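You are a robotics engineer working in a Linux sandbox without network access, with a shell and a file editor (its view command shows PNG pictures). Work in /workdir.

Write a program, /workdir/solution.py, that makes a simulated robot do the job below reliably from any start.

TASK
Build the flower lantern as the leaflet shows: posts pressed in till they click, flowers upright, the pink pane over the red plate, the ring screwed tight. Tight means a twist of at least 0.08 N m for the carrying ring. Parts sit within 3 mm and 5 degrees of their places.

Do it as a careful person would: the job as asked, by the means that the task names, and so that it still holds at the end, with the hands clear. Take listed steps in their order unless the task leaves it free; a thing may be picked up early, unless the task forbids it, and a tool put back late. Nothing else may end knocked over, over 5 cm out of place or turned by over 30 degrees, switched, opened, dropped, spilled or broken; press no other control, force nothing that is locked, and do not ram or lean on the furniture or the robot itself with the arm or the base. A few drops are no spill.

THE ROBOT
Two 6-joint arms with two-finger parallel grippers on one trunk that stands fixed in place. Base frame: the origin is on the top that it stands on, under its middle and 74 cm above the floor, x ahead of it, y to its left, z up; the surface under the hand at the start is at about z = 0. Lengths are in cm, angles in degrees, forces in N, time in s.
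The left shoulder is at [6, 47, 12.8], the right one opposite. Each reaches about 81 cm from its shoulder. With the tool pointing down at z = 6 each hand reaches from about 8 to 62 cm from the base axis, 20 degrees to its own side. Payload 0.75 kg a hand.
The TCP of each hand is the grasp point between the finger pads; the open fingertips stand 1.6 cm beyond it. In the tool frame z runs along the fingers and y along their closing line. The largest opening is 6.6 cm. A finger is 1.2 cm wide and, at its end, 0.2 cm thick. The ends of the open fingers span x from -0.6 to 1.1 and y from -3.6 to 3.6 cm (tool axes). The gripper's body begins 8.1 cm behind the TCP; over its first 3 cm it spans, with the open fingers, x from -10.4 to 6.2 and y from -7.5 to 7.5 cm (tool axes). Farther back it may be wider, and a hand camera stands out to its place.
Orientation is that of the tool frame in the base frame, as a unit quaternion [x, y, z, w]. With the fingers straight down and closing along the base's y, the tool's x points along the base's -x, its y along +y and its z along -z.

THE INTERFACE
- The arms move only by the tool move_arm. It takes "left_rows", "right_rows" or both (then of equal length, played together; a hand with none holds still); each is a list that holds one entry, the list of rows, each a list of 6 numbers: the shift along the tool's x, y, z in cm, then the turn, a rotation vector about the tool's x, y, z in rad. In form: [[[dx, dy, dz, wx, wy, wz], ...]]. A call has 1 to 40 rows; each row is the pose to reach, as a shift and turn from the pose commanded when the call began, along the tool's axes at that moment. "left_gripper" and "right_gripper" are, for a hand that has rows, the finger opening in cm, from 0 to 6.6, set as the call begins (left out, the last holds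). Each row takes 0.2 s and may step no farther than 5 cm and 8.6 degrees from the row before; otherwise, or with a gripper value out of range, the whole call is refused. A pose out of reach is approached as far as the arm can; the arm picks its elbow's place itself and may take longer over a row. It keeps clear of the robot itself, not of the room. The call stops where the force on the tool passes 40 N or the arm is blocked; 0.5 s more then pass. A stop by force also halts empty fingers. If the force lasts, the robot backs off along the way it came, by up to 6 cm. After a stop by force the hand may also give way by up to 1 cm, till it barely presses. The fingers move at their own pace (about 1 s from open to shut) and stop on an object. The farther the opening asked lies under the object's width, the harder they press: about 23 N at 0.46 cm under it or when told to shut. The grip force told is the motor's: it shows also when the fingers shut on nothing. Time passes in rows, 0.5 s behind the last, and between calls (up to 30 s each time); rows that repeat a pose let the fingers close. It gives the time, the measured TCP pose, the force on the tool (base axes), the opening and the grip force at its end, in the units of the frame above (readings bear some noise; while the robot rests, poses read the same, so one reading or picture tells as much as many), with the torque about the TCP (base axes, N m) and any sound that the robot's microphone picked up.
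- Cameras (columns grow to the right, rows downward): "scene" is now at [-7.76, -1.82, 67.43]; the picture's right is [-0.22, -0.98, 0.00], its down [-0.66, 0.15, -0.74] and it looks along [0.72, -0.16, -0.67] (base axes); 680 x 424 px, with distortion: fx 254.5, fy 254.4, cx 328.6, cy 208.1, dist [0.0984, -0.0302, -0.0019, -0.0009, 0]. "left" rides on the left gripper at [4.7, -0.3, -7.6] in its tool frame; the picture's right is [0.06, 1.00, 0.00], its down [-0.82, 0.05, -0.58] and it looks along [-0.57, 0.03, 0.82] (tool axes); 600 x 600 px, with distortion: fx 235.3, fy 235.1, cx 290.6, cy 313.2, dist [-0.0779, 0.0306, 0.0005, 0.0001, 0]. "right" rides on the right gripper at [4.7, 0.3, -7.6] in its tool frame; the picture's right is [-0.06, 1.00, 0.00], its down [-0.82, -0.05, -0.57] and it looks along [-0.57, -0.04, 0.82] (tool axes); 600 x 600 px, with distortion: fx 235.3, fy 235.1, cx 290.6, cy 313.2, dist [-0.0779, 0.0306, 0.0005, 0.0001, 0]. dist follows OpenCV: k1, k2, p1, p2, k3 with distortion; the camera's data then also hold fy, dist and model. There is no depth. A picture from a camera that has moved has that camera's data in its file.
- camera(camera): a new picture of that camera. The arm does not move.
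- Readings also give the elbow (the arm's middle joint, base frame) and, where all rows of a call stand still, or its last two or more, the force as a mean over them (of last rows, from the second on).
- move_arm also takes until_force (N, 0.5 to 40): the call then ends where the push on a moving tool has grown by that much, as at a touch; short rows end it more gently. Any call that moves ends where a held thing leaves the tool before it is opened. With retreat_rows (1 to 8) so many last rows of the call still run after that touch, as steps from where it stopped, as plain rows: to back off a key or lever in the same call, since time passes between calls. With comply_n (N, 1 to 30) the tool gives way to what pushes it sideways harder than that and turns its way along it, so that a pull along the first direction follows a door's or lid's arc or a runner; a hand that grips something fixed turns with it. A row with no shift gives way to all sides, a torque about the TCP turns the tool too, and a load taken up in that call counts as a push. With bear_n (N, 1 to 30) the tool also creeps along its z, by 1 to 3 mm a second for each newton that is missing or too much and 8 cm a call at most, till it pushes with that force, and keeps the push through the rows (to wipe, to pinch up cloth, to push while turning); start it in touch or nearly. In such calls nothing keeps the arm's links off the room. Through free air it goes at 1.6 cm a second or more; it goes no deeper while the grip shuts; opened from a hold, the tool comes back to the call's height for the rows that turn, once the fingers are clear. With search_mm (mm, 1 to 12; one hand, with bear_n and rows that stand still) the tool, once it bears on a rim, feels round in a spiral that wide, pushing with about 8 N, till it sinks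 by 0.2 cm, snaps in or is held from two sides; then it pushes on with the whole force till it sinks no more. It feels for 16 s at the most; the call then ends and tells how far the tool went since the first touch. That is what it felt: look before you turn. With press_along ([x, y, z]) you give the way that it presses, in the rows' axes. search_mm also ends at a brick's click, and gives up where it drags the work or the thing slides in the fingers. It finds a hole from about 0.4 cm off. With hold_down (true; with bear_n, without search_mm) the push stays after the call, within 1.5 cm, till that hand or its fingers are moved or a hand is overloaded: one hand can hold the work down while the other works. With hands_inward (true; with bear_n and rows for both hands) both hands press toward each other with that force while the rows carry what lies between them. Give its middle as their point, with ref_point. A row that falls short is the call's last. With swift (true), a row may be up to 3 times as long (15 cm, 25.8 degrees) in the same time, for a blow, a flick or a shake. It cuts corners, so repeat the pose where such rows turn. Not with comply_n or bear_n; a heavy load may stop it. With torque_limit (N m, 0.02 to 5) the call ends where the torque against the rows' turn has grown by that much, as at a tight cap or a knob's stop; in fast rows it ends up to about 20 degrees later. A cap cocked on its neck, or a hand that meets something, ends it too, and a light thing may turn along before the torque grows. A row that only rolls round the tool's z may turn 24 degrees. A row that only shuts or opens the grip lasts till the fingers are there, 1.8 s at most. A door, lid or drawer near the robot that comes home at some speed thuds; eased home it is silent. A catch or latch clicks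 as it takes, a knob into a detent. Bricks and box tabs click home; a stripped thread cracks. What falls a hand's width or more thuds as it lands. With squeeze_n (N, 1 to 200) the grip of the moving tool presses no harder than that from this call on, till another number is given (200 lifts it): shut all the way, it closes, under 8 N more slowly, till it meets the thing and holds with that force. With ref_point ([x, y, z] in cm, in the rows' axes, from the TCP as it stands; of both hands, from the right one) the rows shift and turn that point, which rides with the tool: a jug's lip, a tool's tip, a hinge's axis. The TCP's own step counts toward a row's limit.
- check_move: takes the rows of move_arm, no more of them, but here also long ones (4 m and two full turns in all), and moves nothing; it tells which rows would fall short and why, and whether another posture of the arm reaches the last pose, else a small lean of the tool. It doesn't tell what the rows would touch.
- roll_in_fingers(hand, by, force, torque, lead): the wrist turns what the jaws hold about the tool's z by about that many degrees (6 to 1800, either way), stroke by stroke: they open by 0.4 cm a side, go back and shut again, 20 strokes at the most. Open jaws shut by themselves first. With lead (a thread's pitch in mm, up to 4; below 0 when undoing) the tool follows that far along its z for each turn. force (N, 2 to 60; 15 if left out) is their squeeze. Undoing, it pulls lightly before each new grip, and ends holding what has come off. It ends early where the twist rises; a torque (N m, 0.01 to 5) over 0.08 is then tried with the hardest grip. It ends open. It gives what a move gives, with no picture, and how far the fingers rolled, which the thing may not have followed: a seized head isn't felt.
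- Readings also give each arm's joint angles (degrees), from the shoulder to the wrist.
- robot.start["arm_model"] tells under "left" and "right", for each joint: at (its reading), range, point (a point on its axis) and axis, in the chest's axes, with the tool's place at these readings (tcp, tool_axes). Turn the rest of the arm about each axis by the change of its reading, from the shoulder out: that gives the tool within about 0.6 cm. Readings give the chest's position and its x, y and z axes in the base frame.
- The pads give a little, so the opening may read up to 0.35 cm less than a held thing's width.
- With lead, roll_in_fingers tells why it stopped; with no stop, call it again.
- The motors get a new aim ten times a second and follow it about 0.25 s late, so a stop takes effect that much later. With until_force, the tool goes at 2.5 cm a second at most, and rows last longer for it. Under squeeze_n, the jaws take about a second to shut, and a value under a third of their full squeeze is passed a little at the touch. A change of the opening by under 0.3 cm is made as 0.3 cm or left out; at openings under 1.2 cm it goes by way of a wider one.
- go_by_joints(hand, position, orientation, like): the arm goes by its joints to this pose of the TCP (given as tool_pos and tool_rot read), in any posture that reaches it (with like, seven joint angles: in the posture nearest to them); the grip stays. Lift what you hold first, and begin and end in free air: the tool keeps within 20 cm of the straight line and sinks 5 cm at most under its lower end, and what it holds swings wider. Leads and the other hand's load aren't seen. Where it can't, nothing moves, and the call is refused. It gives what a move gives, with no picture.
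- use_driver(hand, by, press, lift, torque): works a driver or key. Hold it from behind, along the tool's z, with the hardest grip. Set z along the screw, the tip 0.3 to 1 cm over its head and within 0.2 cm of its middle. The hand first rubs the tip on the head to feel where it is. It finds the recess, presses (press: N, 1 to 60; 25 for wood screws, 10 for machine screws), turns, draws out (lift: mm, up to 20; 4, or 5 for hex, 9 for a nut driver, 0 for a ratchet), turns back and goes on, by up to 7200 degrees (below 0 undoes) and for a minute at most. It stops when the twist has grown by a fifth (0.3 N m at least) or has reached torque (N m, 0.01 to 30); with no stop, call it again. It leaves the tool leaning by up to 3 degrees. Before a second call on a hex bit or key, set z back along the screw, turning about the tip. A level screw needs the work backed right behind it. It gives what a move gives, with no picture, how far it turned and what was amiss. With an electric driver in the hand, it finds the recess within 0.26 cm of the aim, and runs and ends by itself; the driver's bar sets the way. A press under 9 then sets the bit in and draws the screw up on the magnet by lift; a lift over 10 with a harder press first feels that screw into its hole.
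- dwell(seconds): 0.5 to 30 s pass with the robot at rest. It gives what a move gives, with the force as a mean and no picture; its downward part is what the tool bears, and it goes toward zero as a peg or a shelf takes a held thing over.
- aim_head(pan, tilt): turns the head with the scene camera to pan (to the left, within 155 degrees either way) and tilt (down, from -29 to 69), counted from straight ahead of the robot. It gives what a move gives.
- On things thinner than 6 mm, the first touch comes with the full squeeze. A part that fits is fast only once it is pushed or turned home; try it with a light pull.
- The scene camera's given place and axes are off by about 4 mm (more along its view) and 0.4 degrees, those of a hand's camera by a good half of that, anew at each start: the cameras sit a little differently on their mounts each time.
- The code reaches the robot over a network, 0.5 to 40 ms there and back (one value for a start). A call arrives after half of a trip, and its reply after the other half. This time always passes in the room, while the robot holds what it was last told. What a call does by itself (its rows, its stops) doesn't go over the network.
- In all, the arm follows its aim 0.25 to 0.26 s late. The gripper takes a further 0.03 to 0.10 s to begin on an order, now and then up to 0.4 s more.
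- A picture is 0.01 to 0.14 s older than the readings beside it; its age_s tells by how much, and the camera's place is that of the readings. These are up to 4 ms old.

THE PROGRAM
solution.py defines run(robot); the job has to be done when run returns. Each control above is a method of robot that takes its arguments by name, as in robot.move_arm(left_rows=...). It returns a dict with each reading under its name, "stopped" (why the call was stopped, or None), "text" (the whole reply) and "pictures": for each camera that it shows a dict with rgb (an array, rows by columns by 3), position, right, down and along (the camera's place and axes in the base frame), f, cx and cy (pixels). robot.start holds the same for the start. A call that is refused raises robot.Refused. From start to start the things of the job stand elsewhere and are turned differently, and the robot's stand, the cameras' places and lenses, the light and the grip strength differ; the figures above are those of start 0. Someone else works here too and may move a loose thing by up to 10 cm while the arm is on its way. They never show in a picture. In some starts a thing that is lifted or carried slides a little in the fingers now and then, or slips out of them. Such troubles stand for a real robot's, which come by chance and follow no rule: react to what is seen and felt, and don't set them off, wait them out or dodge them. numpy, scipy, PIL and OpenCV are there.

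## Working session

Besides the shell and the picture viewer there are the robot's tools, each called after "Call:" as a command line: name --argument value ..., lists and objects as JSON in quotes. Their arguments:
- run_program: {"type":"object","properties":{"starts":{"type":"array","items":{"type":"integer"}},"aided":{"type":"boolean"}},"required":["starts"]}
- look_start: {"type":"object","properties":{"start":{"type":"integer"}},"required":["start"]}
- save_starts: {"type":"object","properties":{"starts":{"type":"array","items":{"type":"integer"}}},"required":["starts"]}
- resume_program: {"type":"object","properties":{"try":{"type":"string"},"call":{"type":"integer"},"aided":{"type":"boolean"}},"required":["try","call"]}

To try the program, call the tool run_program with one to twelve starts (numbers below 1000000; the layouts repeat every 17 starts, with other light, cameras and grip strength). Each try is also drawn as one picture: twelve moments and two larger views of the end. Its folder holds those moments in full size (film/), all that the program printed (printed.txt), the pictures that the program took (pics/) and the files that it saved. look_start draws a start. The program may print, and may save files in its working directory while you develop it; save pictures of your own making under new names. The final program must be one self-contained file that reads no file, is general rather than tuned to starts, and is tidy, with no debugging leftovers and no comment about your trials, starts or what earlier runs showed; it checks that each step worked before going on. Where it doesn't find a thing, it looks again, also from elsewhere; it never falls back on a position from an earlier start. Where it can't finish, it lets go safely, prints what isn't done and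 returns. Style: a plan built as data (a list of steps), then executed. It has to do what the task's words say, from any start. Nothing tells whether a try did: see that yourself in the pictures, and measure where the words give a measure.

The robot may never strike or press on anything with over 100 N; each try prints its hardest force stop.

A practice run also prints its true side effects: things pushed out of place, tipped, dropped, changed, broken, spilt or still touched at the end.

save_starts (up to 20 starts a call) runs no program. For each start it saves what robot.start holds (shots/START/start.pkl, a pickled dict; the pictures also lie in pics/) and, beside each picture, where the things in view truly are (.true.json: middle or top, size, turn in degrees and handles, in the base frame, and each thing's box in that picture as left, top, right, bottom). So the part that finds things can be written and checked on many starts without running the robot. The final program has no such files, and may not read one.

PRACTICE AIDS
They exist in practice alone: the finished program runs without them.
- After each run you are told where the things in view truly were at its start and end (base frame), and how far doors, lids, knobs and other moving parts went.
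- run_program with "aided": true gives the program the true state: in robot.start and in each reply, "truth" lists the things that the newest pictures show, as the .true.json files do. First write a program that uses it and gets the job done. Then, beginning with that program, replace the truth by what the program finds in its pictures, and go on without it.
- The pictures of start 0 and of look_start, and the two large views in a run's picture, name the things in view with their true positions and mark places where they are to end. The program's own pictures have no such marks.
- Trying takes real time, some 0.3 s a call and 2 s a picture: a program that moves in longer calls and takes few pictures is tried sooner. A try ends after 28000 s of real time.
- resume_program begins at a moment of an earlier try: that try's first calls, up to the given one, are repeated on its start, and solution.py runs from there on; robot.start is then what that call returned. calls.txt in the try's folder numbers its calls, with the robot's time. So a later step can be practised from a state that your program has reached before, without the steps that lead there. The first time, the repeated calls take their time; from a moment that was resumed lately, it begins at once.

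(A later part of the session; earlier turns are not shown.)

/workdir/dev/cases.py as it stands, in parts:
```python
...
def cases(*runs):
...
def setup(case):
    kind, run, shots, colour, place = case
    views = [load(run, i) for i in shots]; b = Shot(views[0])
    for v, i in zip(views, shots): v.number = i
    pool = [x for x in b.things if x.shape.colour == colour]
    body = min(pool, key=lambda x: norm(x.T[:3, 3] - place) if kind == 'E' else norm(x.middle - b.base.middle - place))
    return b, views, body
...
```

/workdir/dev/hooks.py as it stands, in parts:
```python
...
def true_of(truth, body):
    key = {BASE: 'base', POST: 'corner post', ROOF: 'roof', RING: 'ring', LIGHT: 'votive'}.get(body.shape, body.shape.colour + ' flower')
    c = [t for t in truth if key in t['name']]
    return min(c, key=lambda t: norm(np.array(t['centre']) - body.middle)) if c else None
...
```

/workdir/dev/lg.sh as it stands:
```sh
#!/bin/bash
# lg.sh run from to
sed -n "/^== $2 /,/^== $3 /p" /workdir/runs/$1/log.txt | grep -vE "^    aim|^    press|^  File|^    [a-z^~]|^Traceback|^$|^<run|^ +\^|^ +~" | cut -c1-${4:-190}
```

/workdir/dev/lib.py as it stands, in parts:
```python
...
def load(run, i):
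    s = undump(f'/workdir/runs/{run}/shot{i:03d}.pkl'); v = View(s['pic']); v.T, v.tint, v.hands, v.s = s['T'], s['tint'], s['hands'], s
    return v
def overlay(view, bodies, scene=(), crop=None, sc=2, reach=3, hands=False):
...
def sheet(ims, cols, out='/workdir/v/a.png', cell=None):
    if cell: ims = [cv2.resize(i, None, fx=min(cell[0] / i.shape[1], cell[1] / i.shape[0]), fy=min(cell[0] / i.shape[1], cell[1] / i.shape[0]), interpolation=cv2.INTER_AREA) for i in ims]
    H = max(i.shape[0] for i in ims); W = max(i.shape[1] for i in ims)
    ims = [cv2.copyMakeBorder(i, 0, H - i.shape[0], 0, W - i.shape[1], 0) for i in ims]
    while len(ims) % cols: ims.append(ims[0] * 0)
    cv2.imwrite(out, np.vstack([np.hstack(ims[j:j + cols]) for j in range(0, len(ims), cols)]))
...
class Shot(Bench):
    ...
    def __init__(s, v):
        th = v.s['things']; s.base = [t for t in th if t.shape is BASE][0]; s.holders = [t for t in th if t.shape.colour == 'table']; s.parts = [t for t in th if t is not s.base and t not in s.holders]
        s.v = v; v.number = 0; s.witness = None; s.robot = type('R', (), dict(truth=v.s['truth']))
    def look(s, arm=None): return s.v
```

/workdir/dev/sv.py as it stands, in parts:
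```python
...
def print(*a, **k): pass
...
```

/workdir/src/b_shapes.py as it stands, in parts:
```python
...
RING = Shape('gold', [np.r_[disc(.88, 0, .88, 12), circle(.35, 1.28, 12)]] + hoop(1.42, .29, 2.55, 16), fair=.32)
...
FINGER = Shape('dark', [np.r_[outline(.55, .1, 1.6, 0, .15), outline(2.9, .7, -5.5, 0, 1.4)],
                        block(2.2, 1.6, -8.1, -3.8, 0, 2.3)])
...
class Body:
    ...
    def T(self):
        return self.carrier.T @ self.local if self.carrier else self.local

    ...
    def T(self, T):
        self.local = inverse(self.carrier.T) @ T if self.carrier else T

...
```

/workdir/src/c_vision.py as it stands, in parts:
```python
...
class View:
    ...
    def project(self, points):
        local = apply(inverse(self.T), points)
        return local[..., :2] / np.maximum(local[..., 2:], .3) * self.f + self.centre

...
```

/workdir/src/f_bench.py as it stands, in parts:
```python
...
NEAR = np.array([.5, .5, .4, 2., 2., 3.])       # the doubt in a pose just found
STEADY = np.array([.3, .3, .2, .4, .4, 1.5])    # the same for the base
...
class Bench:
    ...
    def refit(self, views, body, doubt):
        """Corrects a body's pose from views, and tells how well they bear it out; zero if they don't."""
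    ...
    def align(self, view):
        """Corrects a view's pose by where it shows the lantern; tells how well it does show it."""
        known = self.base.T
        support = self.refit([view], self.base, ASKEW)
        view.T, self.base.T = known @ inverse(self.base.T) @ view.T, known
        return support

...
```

```bash
cd /workdir; cat > /tmp/p1.py <<'EOF'
exec(open('/workdir/dev/cases.py').read())
ims=[]
for run, i, col in (('033_start32',61,'blue'),('033_start25',93,'green'),('033_start36',78,'yellow'),('033_start28',68,'blue')):
    v = load(run,i); b = Shot(v); body=[x for x in b.things if x.shape.colour==col][0]
    t = true_of(v.s['truth'], body); print(run, t, body.T[:3,3], v.T[:3,3])
    b.refit([v], body, NEAR); print(body.T[:3,3])
    ims.append(overlay(v,[body],b.things,crop='a',sc=3.5))
sheet(ims,4)
EOF
python3 /tmp/p1.py; grep -h "examine" runs/032*/log.txt | grep -E "blue|green|pink|yellow" | grep "6.5\]" | sed 's/.*trust//' | awk '{print $1,$2,$NF, $(NF-1)}' | head -50
```

```text
033_start32 {'name': 'blue flower pane', 'centre': [43.6, 18.2, 6.5], 'size': [8.4, 0.4, 11.2], 'yaw': 93.0, 'tilt': 2, 'foot_top_z': [0.9, 12.1]} [44.03 17.83  1.25] [38.82 35.53 10.37]
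0.87 blue -0.77] 0.86
0.89 blue -1.33] 1.15
0.90 yellow -0.76] 0.52
0.94 yellow -0.19] 0.97
0.99 green -0.74] 0.48
0.99 pink -0.91] 0.52
1.00 blue ] -0.9
0.85 yellow -1.15] 0.97
0.94 green -0.98] 0.72
0.98 pink ] -0.9
0.98 blue -0.58] 0.5
0.98 yellow -0.73] 0.48
1.00 green -0.73] 0.54
0.95 pink -0.82] 0.55
0.96 blue -1.14] 0.11
0.99 yellow -1.19] 0.11
1.00 green -0.97] 0.07
0.97 pink -1.19] 0.18
1.00 blue -0.04] 0.38
0.93 yellow 0.31] [0.43
0.95 green -0.44] 0.56
0.97 pink 0.06] [0.33
0.99 blue -0.93] 0.56
0.97 yellow -2.18] 2.52
0.76 yellow -2.12] 2.91
0.79 yellow -22.88] [-26.91
0.74 yellow -23.04] [-26.85
0.60 blue 0.34] [-5.07
0.52 blue -0.59] 0.62
0.85 yellow -0.31] 0.48
1.00 blue -0.66] 0.26
0.99 yellow -0.65] 0.36
0.99 green -0.18] 0.13
1.00 pink -0.52] 0.29
0.95 blue -1.12] 0.19
0.97 yellow -1.29] 0.2
1.00 green ] -1.
0.97 pink -1.21] 0.2
1.00 blue -0.84] 0.32
0.99 yellow -0.82] 0.28
0.98 green -0.84] 0.34
0.99 pink -0.58] 0.24
0.95 blue -1.09] 1.08
0.75 yellow -1.59] 2.77
0.76 yellow -1.93] 3.05
0.59 yellow -18.76] [-26.62
1.00 blue -0.15] 0.14
1.00 yellow 0.22] [0.03
1.00 green 0.03] [0.08
0.97 pink -0.17] 0.16Traceback (most recent call last):
  File "/tmp/p1.py", line 6, in <module>
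    b.refit([v], body, NEAR); print(body.T[:3,3])
    ~~~~~~~^^^^^^^^^^^^^^^^^
  File "/workdir/src/f_bench.py", line 169, in refit
    if body.carrier in self.arms and best()[0] < body.shape.fair + .13:
                       ^^^^^^^^^
AttributeError: 'Shot' object has no attribute 'arms'. Did you mean: 'parts'?
```

View /workdir/v/a.png

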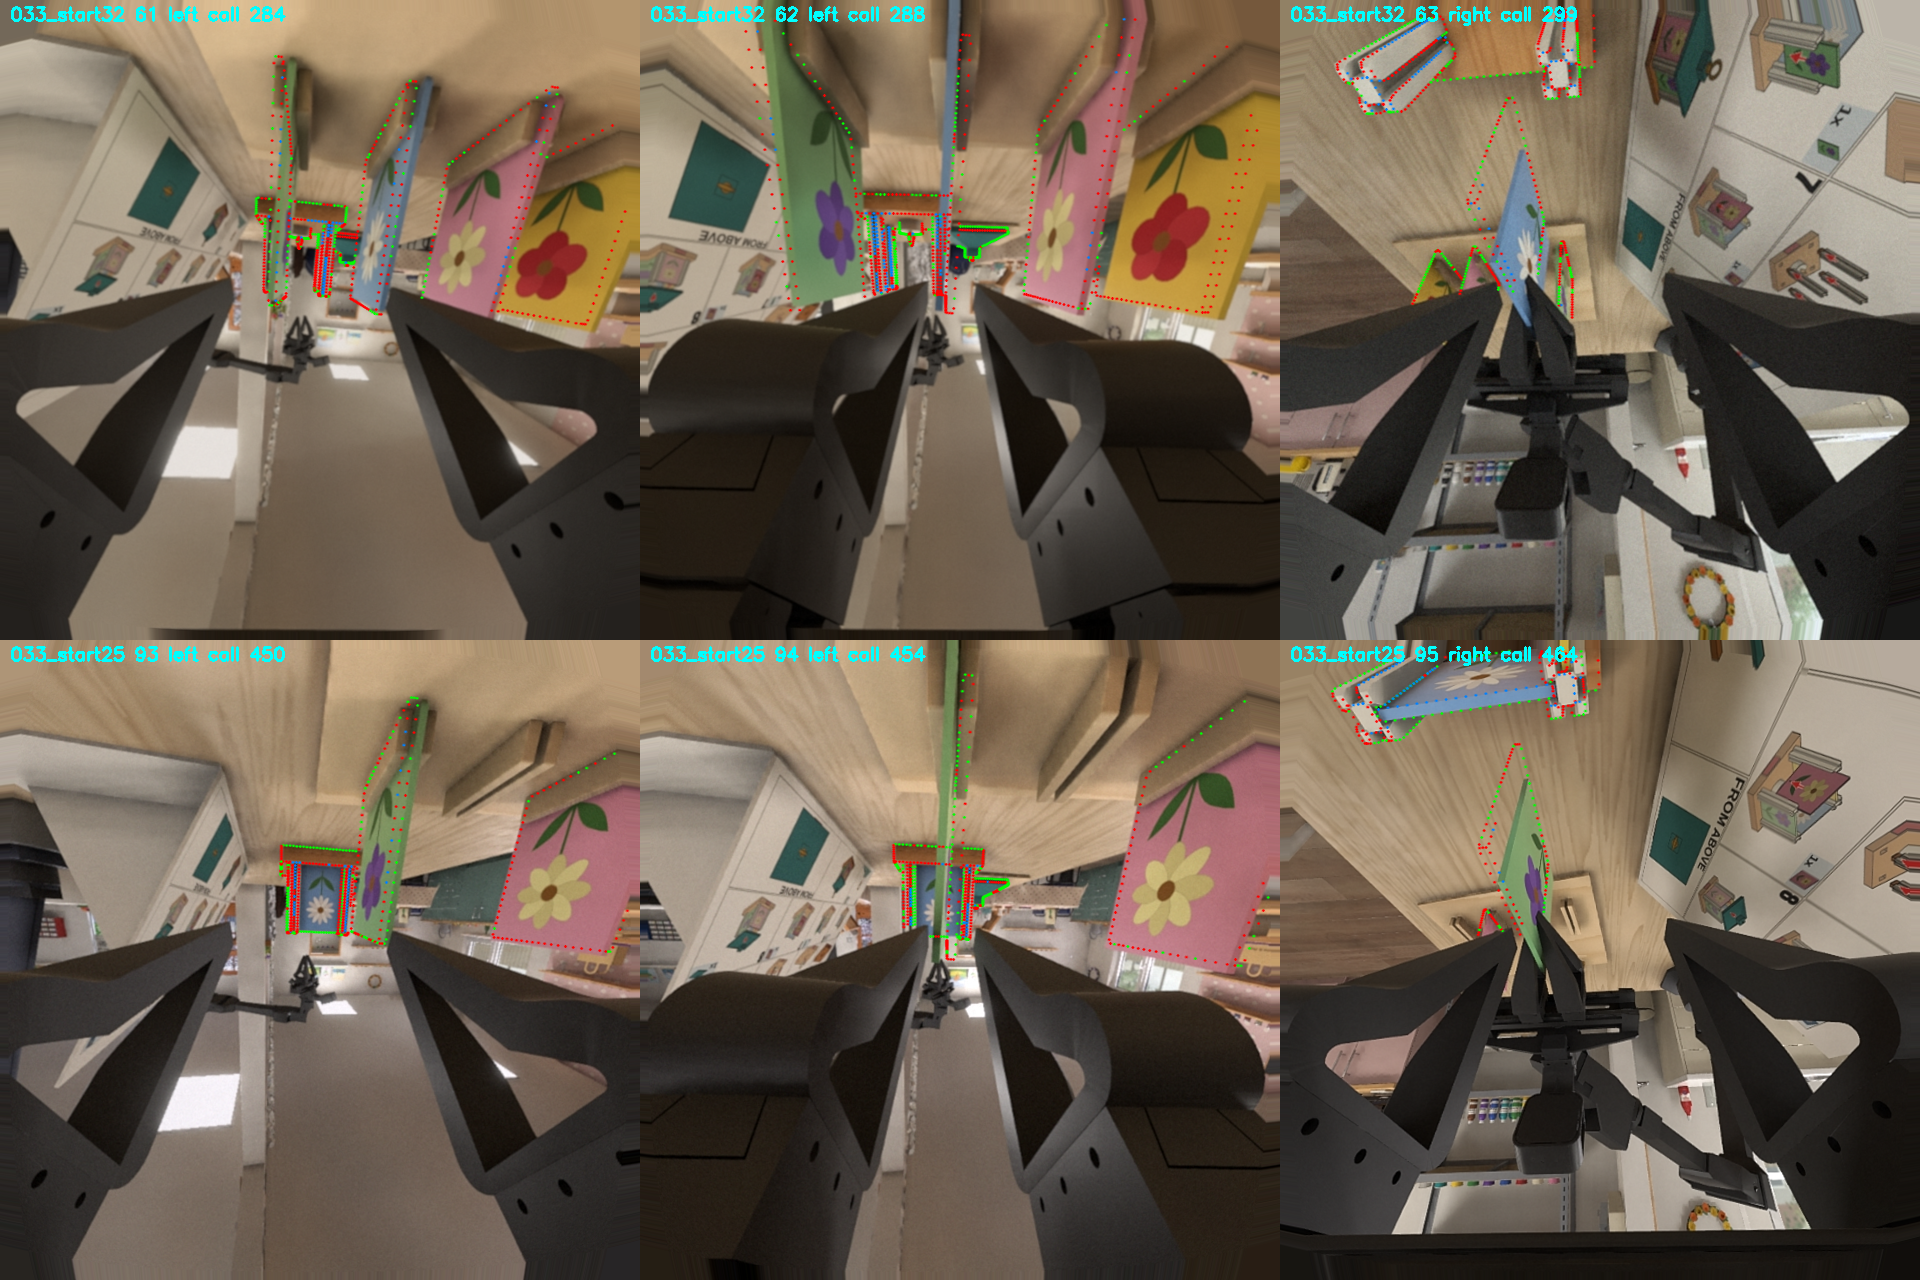

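```bash
cd /workdir; sed -i 's/s.v = v; v.number = 0; s.witness = None;/s.v = v; v.number = 0; s.witness = None; s.arms = [t.carrier for t in th if isinstance(t.carrier, Arm)];/' dev/lib.py; python3 /tmp/p1.py
```

```text
033_start32 {'name': 'blue flower pane', 'centre': [43.6, 18.2, 6.5], 'size': [8.4, 0.4, 11.2], 'yaw': 93.0, 'tilt': 2, 'foot_top_z': [0.9, 12.1]} [44.03 17.83  1.25] [38.82 35.53 10.37]
  refit blue [0] [0.31 0.81 0.85 0.6 ] 0.85 [ 1.15 -1.12  0.01  0.29 -3.35 -1.06]
[45.18 16.72  1.27]
033_start25 {'name': 'green flower pane', 'centre': [37.6, 20.3, 6.5], 'size': [8.4, 0.4, 11.2], 'yaw': 97.0, 'tilt': 2, 'foot_top_z': [0.9, 12.1]} [37.73 19.76  1.04] [31.03 36.49 11.03]
  refit green [0] [0.33 0.87 0.81 0.82] 0.87 [ 0.99 -1.13  0.31  0.3  -1.07 -2.  ]
[38.72 18.64  1.36]
033_start36 {'name': 'yellow flower pane', 'centre': [55.9, 19.4, 6.5], 'size': [8.4, 0.4, 11.2], 'yaw': 88.0, 'tilt': 2, 'foot_top_z': [0.9, 12.1]} [56.36 19.46  0.87] [52.43 37.2   9.5 ]
  refit yellow [0] [0.66 0.65 0.67 0.68] 0.68 [ 0.49 -1.6   0.43  1.07 -0.46 -1.94]
[56.85 17.86  1.3 ]
033_start28 {'name': 'blue flower pane', 'centre': [41.8, 19.8, 6.5], 'size': [8.4, 0.4, 11.2], 'yaw': 94.0, 'tilt': 2, 'foot_top_z': [0.9, 12.1]} [41.9  20.21  0.76] [36.37 37.36 10.04]
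  refit blue [0] [0.83] 0.83 [ 0.3  -0.01  0.03  0.25 -0.93 -0.5 ]
[42.2  20.2   0.79]
```

View /workdir/v/a.png

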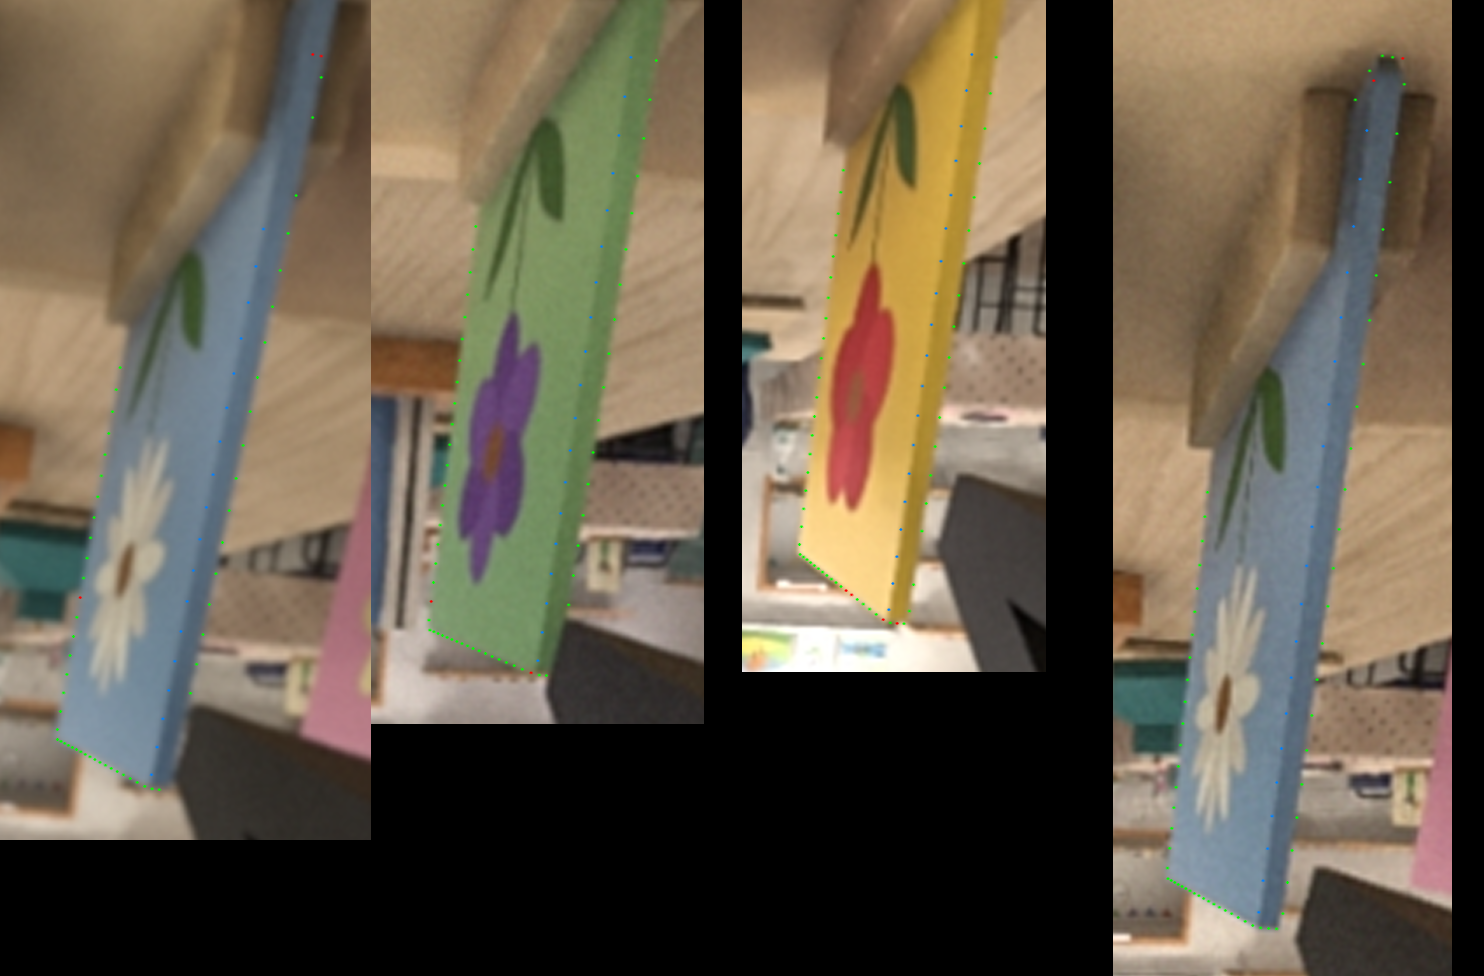

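```bash
cd /workdir; bash dev/lg.sh 033_start35 survey zzz 230 | head -60; sed -n 60,125p runs/033_start35/calls.txt | cut -c1-200; ls runs/033_start35 | head -50 | tr '\n' ' '
```

```text
== survey call 64 clock 114 real 481 cpu 52
  choose right cost 0.67 tilt 20 heading 106
  refit wood [21] [0.77 0.77 0.64] 0.77 [ 0.32  0.21 -0.08  0.79 -0.09  0.28]
  examine 21 trust 0.77 wood [44.44 -5.29  0.05] yaw 16.3 lean 0.9 | true c [43.1, -5.1, 1.2] yaw -74.0 tilt 0 foot [0.0, 2.4] dxy [ 1.34 -0.21]
  choose right cost 0.26 tilt 21 heading 106
  refit wood [22] [0.75 0.75] 0.75 [-0.03 -0.05 -0.02  0.11  0.03 -0.13]
  examine 22 trust 0.75 wood [44.41 -5.34  0.03] yaw 16.2 lean 1.0 | true c [43.1, -5.1, 1.2] yaw -74.0 tilt 0 foot [0.0, 2.4] dxy [ 1.31 -0.26]
  both 0.77 wood [44.41 -5.34  0.03] yaw 16.2 lean 0.9 | true c [43.1, -5.1, 1.2] yaw -74.0 tilt 0 foot [0.0, 2.4] dxy [ 1.31 -0.26]
  at grasp [-0.01 -0.07 -0.15 -0.13  0.12 -0.23]
  gap 4.91 22.7 [ 0.   -0.09 -0.16 -0.13  0.27 -0.12]
   [84] STOP stopped in row 1 (right hand): the force on the tool passed its limit at 40 N (the readings are from after the stop); the commanded pose is now the measured one
Trouble in trying to bring the base to the workplace: the right arm was stopped: stopped in row 1 (right hand): the force on the tool passed its limit at 40 N (the readings are from after the stop); the commanded pose is now the m
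                 for twist in between(np.zeros(6), offset(b, a), np.repeat([step, 3 * step], 3))], **options)
== trouble84 call 84 clock 164 real 562 cpu 53
Trouble in trying to bring the base to the workplace: the base is not in sight
== trouble98 call 98 clock 186 real 633 cpu 59
Trouble in trying to bring the base to the workplace: the base is not in sight
== trouble109 call 109 clock 203 real 697 cpu 63
Trouble in trying to bring the base to the workplace: the base is not in sight
== trouble120 call 120 clock 219 real 772 cpu 72
   [122] STOP stopped in row 4 (right hand): the held thing left the tool; the commanded pose is now the measured one
Trouble in withdrawing the right hand: the part has slipped from the fingers
Not done: bring the base to the workplace; set the light into the well; press in the far left post; press in the far right post; press in the near left post; press in the near right post; see that all posts have clicked; find the 
60 109.7 s dwell
61 109.8 s camera
62 113.0 s move_arm
63 114.1 s dwell
64 114.1 s camera
65 148.1 s move_arm
66 148.8 s move_arm
67 149.9 s dwell
68 149.9 s camera
69 151.1 s move_arm
70 151.8 s move_arm
71 152.9 s dwell
72 152.9 s camera
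73 154.5 s move_arm
74 155.2 s move_arm
75 155.9 s move_arm
76 156.6 s move_arm
77 157.3 s move_arm
78 158.9 s move_arm
79 159.6 s move_arm
80 161.4 s move_arm
81 162.1 s move_arm
82 162.8 s move_arm
83 163.5 s move_arm
84 164.5 s move_arm
85 165.9 s move_arm
86 166.8 s move_arm
87 172.2 s move_arm
88 173.3 s dwell
89 173.3 s camera
90 176.2 s move_arm
91 177.3 s dwell
92 177.3 s camera
93 179.7 s move_arm
94 180.8 s dwell
95 180.8 s camera
96 184.4 s move_arm
97 185.5 s dwell
98 185.5 s camera
99 190.5 s dwell
100 190.5 s camera
101 193.5 s move_arm
102 194.6 s dwell
103 194.6 s camera
104 196.9 s move_arm
105 198.0 s dwell
106 198.0 s camera
107 201.5 s move_arm
108 202.6 s dwell
109 202.6 s camera
110 207.5 s dwell
111 207.6 s camera
112 210.4 s move_arm
113 211.5 s dwell
114 211.5 s camera
115 213.8 s move_arm
116 214.9 s dwell
117 214.9 s camera
118 218.2 s move_arm
119 219.3 s dwell
120 219.3 s camera
121 233.6 s move_arm
122 235.6 s move_arm
calls.txt film film.png log.txt pics printed.txt shot000.pkl shot001.pkl shot002.pkl shot003.pkl shot004.pkl shot005.pkl shot006.pkl shot007.pkl shot008.pkl shot009.pkl shot010.pkl shot011.pkl shot012.pkl shot013.pkl shot014.pkl shot015.pkl shot016.pkl shot017.pkl shot018.pkl shot019.pkl shot020.pkl shot021.pkl shot022.pkl shot023.pkl shot024.pkl shot025.pkl shot026.pkl shot027.pkl shot028.pkl shot029.pkl shot030.pkl shot031.pkl shot032.pkl shot033.pkl shot034.pkl solution.py state_cal.pkl state_survey.pkl state_trouble109.pkl state_trouble120.pkl state_trouble84.pkl state_trouble98.pkl 
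```

```bash
cd /workdir; bash dev/lg.sh 033_start26 roof trouble764 230 | cut -c1-210 | head -70
```

```text
== roof call 654 clock 1025 real 2261 cpu 221
  choose left cost 0.67 tilt 4 heading 67
  refit gold [143] [0.64 0.65] 0.65 [ 0.13  0.02  0.02  0.32 -1.56 -0.63]
  examine 143 trust 0.65 gold [48.9  35.17  2.19] yaw -23.3 lean 100.3 | true c [48.3, 33.2, 1.5] yaw -23.0 tilt 101 foot [0.2, 2.9] dxy [-0.22  0.04]
  choose left cost 0.21 tilt 6 heading 67
  refit gold [144] [0.73 0.72 0.42] 0.73 [ 0.01  0.03  0.01  0.27  0.01 -0.25]
  examine 144 trust 0.73 gold [48.91 35.2   2.21] yaw -23.6 lean 100.5 | true c [48.3, 33.2, 1.5] yaw -23.0 tilt 101 foot [0.2, 2.9] dxy [-0.21  0.07]
  both 0.69 gold [48.91 35.2   2.2 ] yaw -23.5 lean 100.6 | true c [48.3, 33.2, 1.5] yaw -23.0 tilt 101 foot [0.2, 2.9] dxy [-0.21  0.07]
  at grasp [-0.07 -0.03 -0.07  0.13 -0.16 -0.06]
  gap 1.69 31.2 [-0.06  0.01 -0.05  0.03 -0.23  0.09]
  choose right cost 3.19 tilt 36 heading 158
  refit gold [145] [0.6  0.63 0.41 0.3 ] 0.63 [-0.43 -0.17  0.17  0.48  0.1   1.32]
  examine 145 trust 0.63 gold [37.76 -0.17 18.86] yaw -20.7 lean 36.0 | true c [37.8, -1.1, 20.4] yaw -22.0 tilt 36 foot [18.0, 22.9] dxy [-0.63 -0.18]
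  choose right cost 2.41 tilt 36 heading 159
  refit gold [146] [0.66 0.65 0.56] 0.66 [-0.1   0.02 -0.    1.36  0.32 -2.14]
  examine 146 trust 0.66 gold [37.67 -0.16 18.85] yaw -22.9 lean 36.9 | true c [37.8, -1.1, 20.4] yaw -22.0 tilt 36 foot [18.0, 22.9] dxy [-0.75 -0.19]
  both 0.62 gold [37.69 -0.29 18.97] yaw -22.6 lean 36.8 | true c [37.8, -1.1, 20.4] yaw -22.0 tilt 36 foot [18.0, 22.9] dxy [-0.72 -0.31]
  at grasp [ 0.07  0.03 -0.03  0.04 -0.11  0.29]
  gap 0.21 31.1 [ 0.04  0.04 -0.16 -0.12 -0.07  0.65]
== above_ring call 687 clock 1088 real 2365 cpu 226
  refit wood [147] [0.88] 0.88 [ 0.12  0.15  0.05 -0.13 -0.62 -0.42]
  refit wood [148] [0.8] 0.80 [-0.14  0.28 -0.14  0.98  0.65  0.28]
  refit gold [147, 148] [0.56 0.48 0.43 0.57] 0.57 [ 0.01  0.    0.5   1.38 -0.79  1.07]
  joint 0.82
  rel gold [ 0.26 -0.1  22.27] lean 1.3 err [0.16 0.   0.57] tilt 1 foot [20.7, 25.0] base [39.9, -10.6, 1.2] 90.0
  nut [ 0.22 -0.21  1.49]
  refit wood [149] [0.84] 0.84 [-0.04  0.04  0.02  0.02  0.03  0.12]
  refit wood [150] [0.8] 0.80 [-0.22  0.23 -0.14  0.89  0.8   0.19]
  refit gold [149, 150] [0.51 0.47 0.52 0.51] 0.52 [ 0.1  -0.08  0.37  2.06 -1.81  5.18]
  joint 0.80
  rel gold [ 0.06 -0.19 21.94] lean 4.6 err [ 0.26 -0.29  1.24] tilt 1 foot [19.7, 24.1] base [39.9, -10.6, 1.2] 90.0
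  nut [ 0.15 -0.22  1.17]
  dip [ 0.1  -0.13  0.99] [3.3, 3.0, 26.1] [ 0.15  2.82  0.17 -0.2   0.25 -0.02]
  turned [-0.06 -0.04  0.93] [1.0, -2.5, 20.4] [ 0.36  2.65  0.32 -0.05  0.19  0.48]
  refit wood [151] [0.85] 0.85 [ 0.02  0.03 -0.04  0.78  0.29  0.14]
  refit wood [152] [0.78 0.78] 0.78 [-0.26  0.27 -0.13  0.11  0.47  0.07]
  refit gold [151, 152] [0.58 0.41 0.47 0.41] 0.58 [ 0.    0.    0.11 -0.5   0.15  0.64]
  joint 0.80
  rel gold [ 0.1   0.19 21.86] lean 5.3 err [ 0.3  -0.01  1.36] tilt 0 foot [19.6, 23.9] base [39.9, -10.6, 1.2] 90.0
  nut [-0.19  0.21  1.09]
  refit wood [153] [0.82] 0.82 [-0.    0.05 -0.01  0.07  0.1   0.  ]
  refit wood [154] [0.79] 0.79 [-0.2   0.2  -0.12 -0.14  0.3   0.12]
  refit gold [153, 154] [0.61 0.39 0.5  0.59] 0.61 [-0.01 -0.01 -0.02 -0.41 -0.55  0.15]
  joint 0.79
  rel gold [ 0.11  0.17 21.81] lean 5.4 err [ 0.21 -0.03  1.31] tilt 0 foot [19.6, 23.9] base [39.9, -10.6, 1.2] 90.0
  nut [-0.19  0.21  1.03]
  refit wood [155] [0.83] 0.83 [-0.03 -0.05  0.04 -0.65 -0.4  -0.05]
  refit wood [156] [0.79] 0.79 [-0.17  0.11 -0.11  0.45  0.63  0.14]
  refit gold [155, 156] [0.55 0.54 0.38 0.55] 0.55 [-0.01 -0.   -0.01  0.16 -0.22  0.4 ]
  joint 0.80
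  rel gold [ 0.07 -0.3  21.79] lean 5.9 err [ 0.27 -0.3   1.19] tilt 0 foot [19.6, 23.9] base [39.9, -10.5, 1.2] 90.0
  nut [ 0.14 -0.21  1.03]
   [733] STOP stopped in row 5 (right hand): the force on the tool passed its limit at 40 N (the readings are from after the stop); the commanded pose is now the measured one
Trouble in trying to set the ring on its stud: the right arm was stopped: stopped in row 5 (right hand): the force on the tool passed its limit at 40 N (the readings are from after the stop); the commanded pose
== trouble733 call 733 clock 1140 real 2525 cpu 232
== above_ring call 750 clock 1181 real 2611 cpu 234
  refit wood [161] [0.44 0.77 0.67] 0.77 [-0.05 -0.2  -0.02  1.13  0.02 -0.46]
  refit wood [162] [0.78] 0.78 [-0.2   0.28 -0.16  0.99  0.91  0.25]
  refit gold [161, 162] [0.52 0.46 0.53 0.44] 0.53 [-0.01 -0.    0.02 -1.68  1.19 -3.91]
  joint 0.77
  rel gold [-0.05  0.87 21.45] lean 6.6 err [ 0.15 -0.13  1.25] tilt 4 foot [19.2, 23.7] base [39.9, -10.6, 1.2] 90.0
  nut [0.03 0.9  0.7 ]
  refit wood [163] [0.52 0.81 0.77] 0.81 [-0.03 -0.08  0.07  0.93 -0.09  0.23]
  refit wood [164] [0.77 0.77 0.38] 0.77 [-0.14  0.3  -0.11  1.1   0.84  0.34]
  refit gold [163, 164] [0.61 0.53 0.49 0.63] 0.63 [ 0.11 -0.04  0.31 -0.81  0.15 -2.38]
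  joint 0.79
  rel gold [-0.29  0.54 21.71] lean 3.5 err [0.31 0.04 1.51] tilt 2 foot [19.3, 23.7] base [39.9, -10.6, 1.3] 90.0
  nut [-0.16  0.74  0.93]
   [764] STOP stopped in row 1 (right hand): the force on the tool passed its limit at 40 N (the readings are from after the stop); the commanded pose is now the measured one
Trouble in trying to set the ring on its stud: the right arm was stopped: stopped in row 1 (right hand): the force on the tool passed its limit at 40 N (the readings are from after the stop); the commanded pose
```

```bash
cd /workdir; cat > /tmp/p2.py <<'EOF'
exec(open('/workdir/dev/cases.py').read())
ims=[]
run=sys.argv[1]
for i in map(int, sys.argv[2:]):
    v = load(run,i); b = Shot(v); body=[x for x in b.things if x.shape is RING][0]
    c = v.project(body.middle); r = 3.6*v.f[0]/((body.middle-v.T[:3,3])@v.T[:3,2]); crop=np.r_[np.maximum(c-r,0),c+r].astype(int)
    im=overlay(v,[body],b.things,crop=crop,sc=460/(2*r)); cv2.putText(im,str(i),(5,20),0,.7,(255,255,0),2); ims.append(im)
sheet(ims,4)
EOF
python3 /tmp/p2.py 033_start26 145 146 147 148 149 150 151 152
```

```text
(no output)
```

View /workdir/v/a.png

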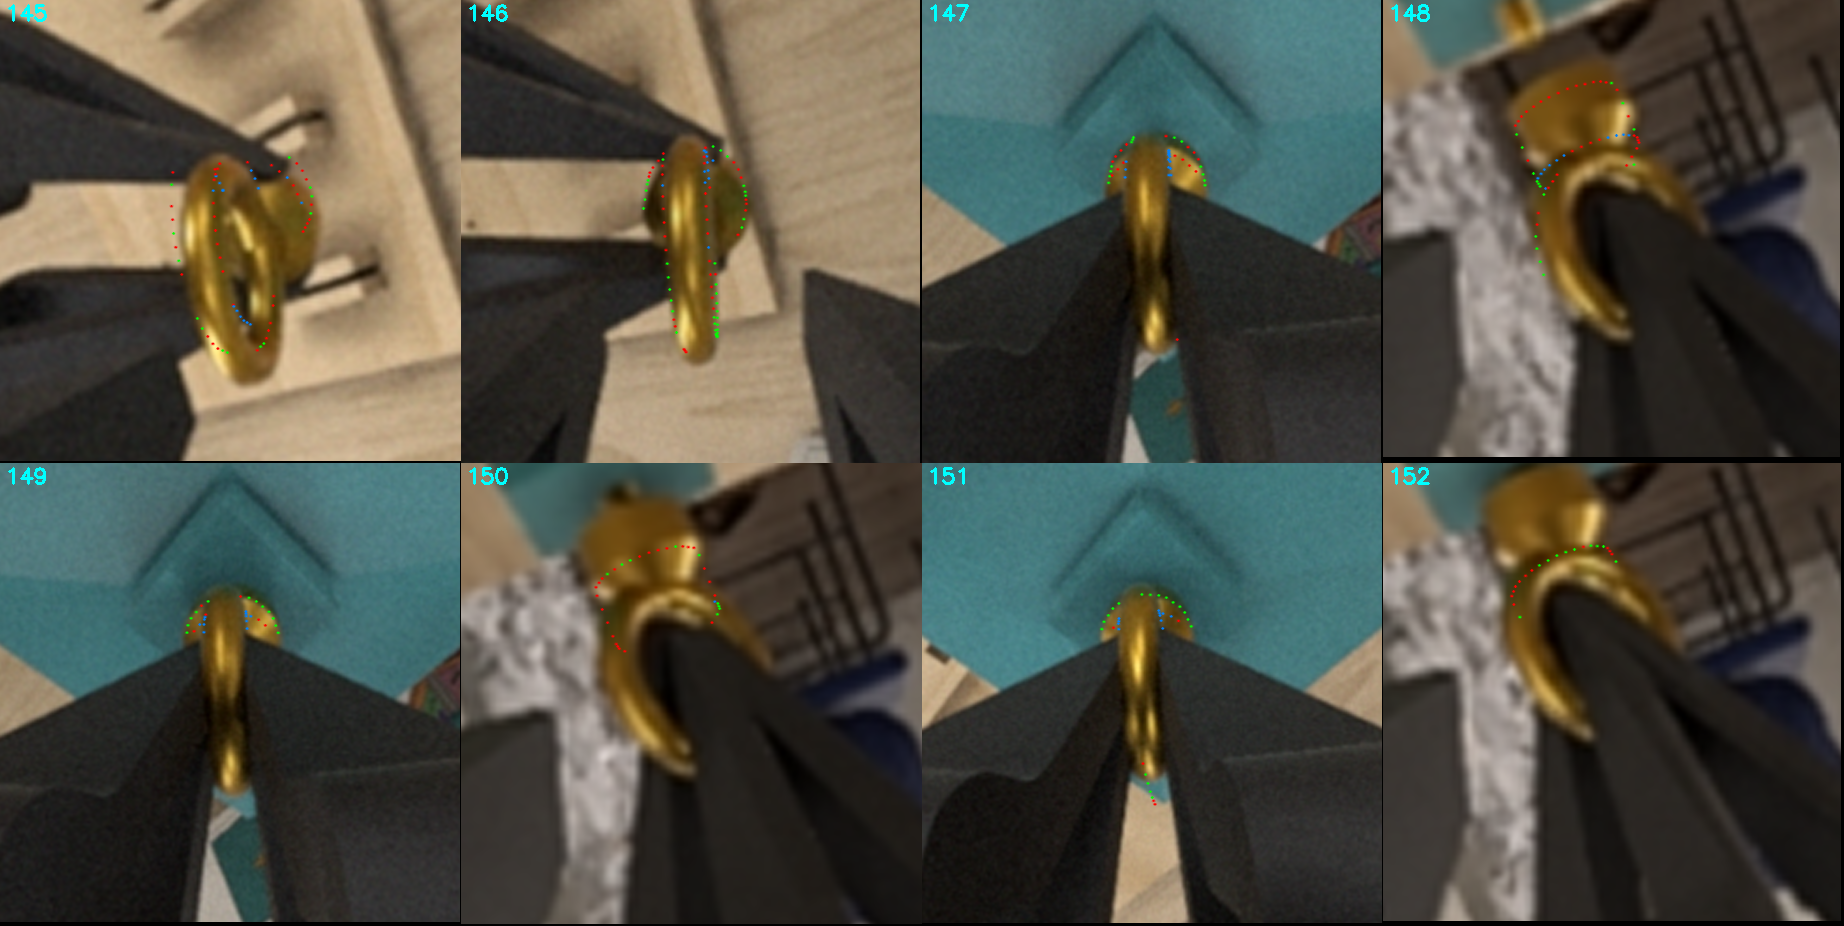

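```bash
cd /workdir; cat > /tmp/p3.py <<'EOF'
exec(open('/workdir/dev/cases.py').read())
ims=[]
for run in sys.argv[1:]:
    cs=[c for c in cases(run) if c[0]=='C' and c[3]=='gold']
    for c in cs[:1]:
        b,views,body=setup(c); v=views[1]; b.refit(views[:1], b.base, STEADY); b.align(v)
        p = v.project(body.middle+1.5*Z); r = 7*v.f[0]/((body.middle-v.T[:3,3])@v.T[:3,2]); crop=np.r_[np.maximum(p-r,0),p+r].astype(int)
        v.hands=[h for h in v.hands if h.shape is FINGER]
        im=overlay(v,[body],b.things,crop=crop,sc=600/(2*r),hands=True); im=np.clip((im/255.)**.7*255,0,255).astype(np.uint8); cv2.putText(im,run,(5,20),0,.7,(255,255,0),2); ims.append(im)
sheet(ims,3)
EOF
python3 /tmp/p3.py 033_start26 033_start17 033_start20 033_start21 033_start24 033_start39 | grep -v refit
```

```text
(no output)
```

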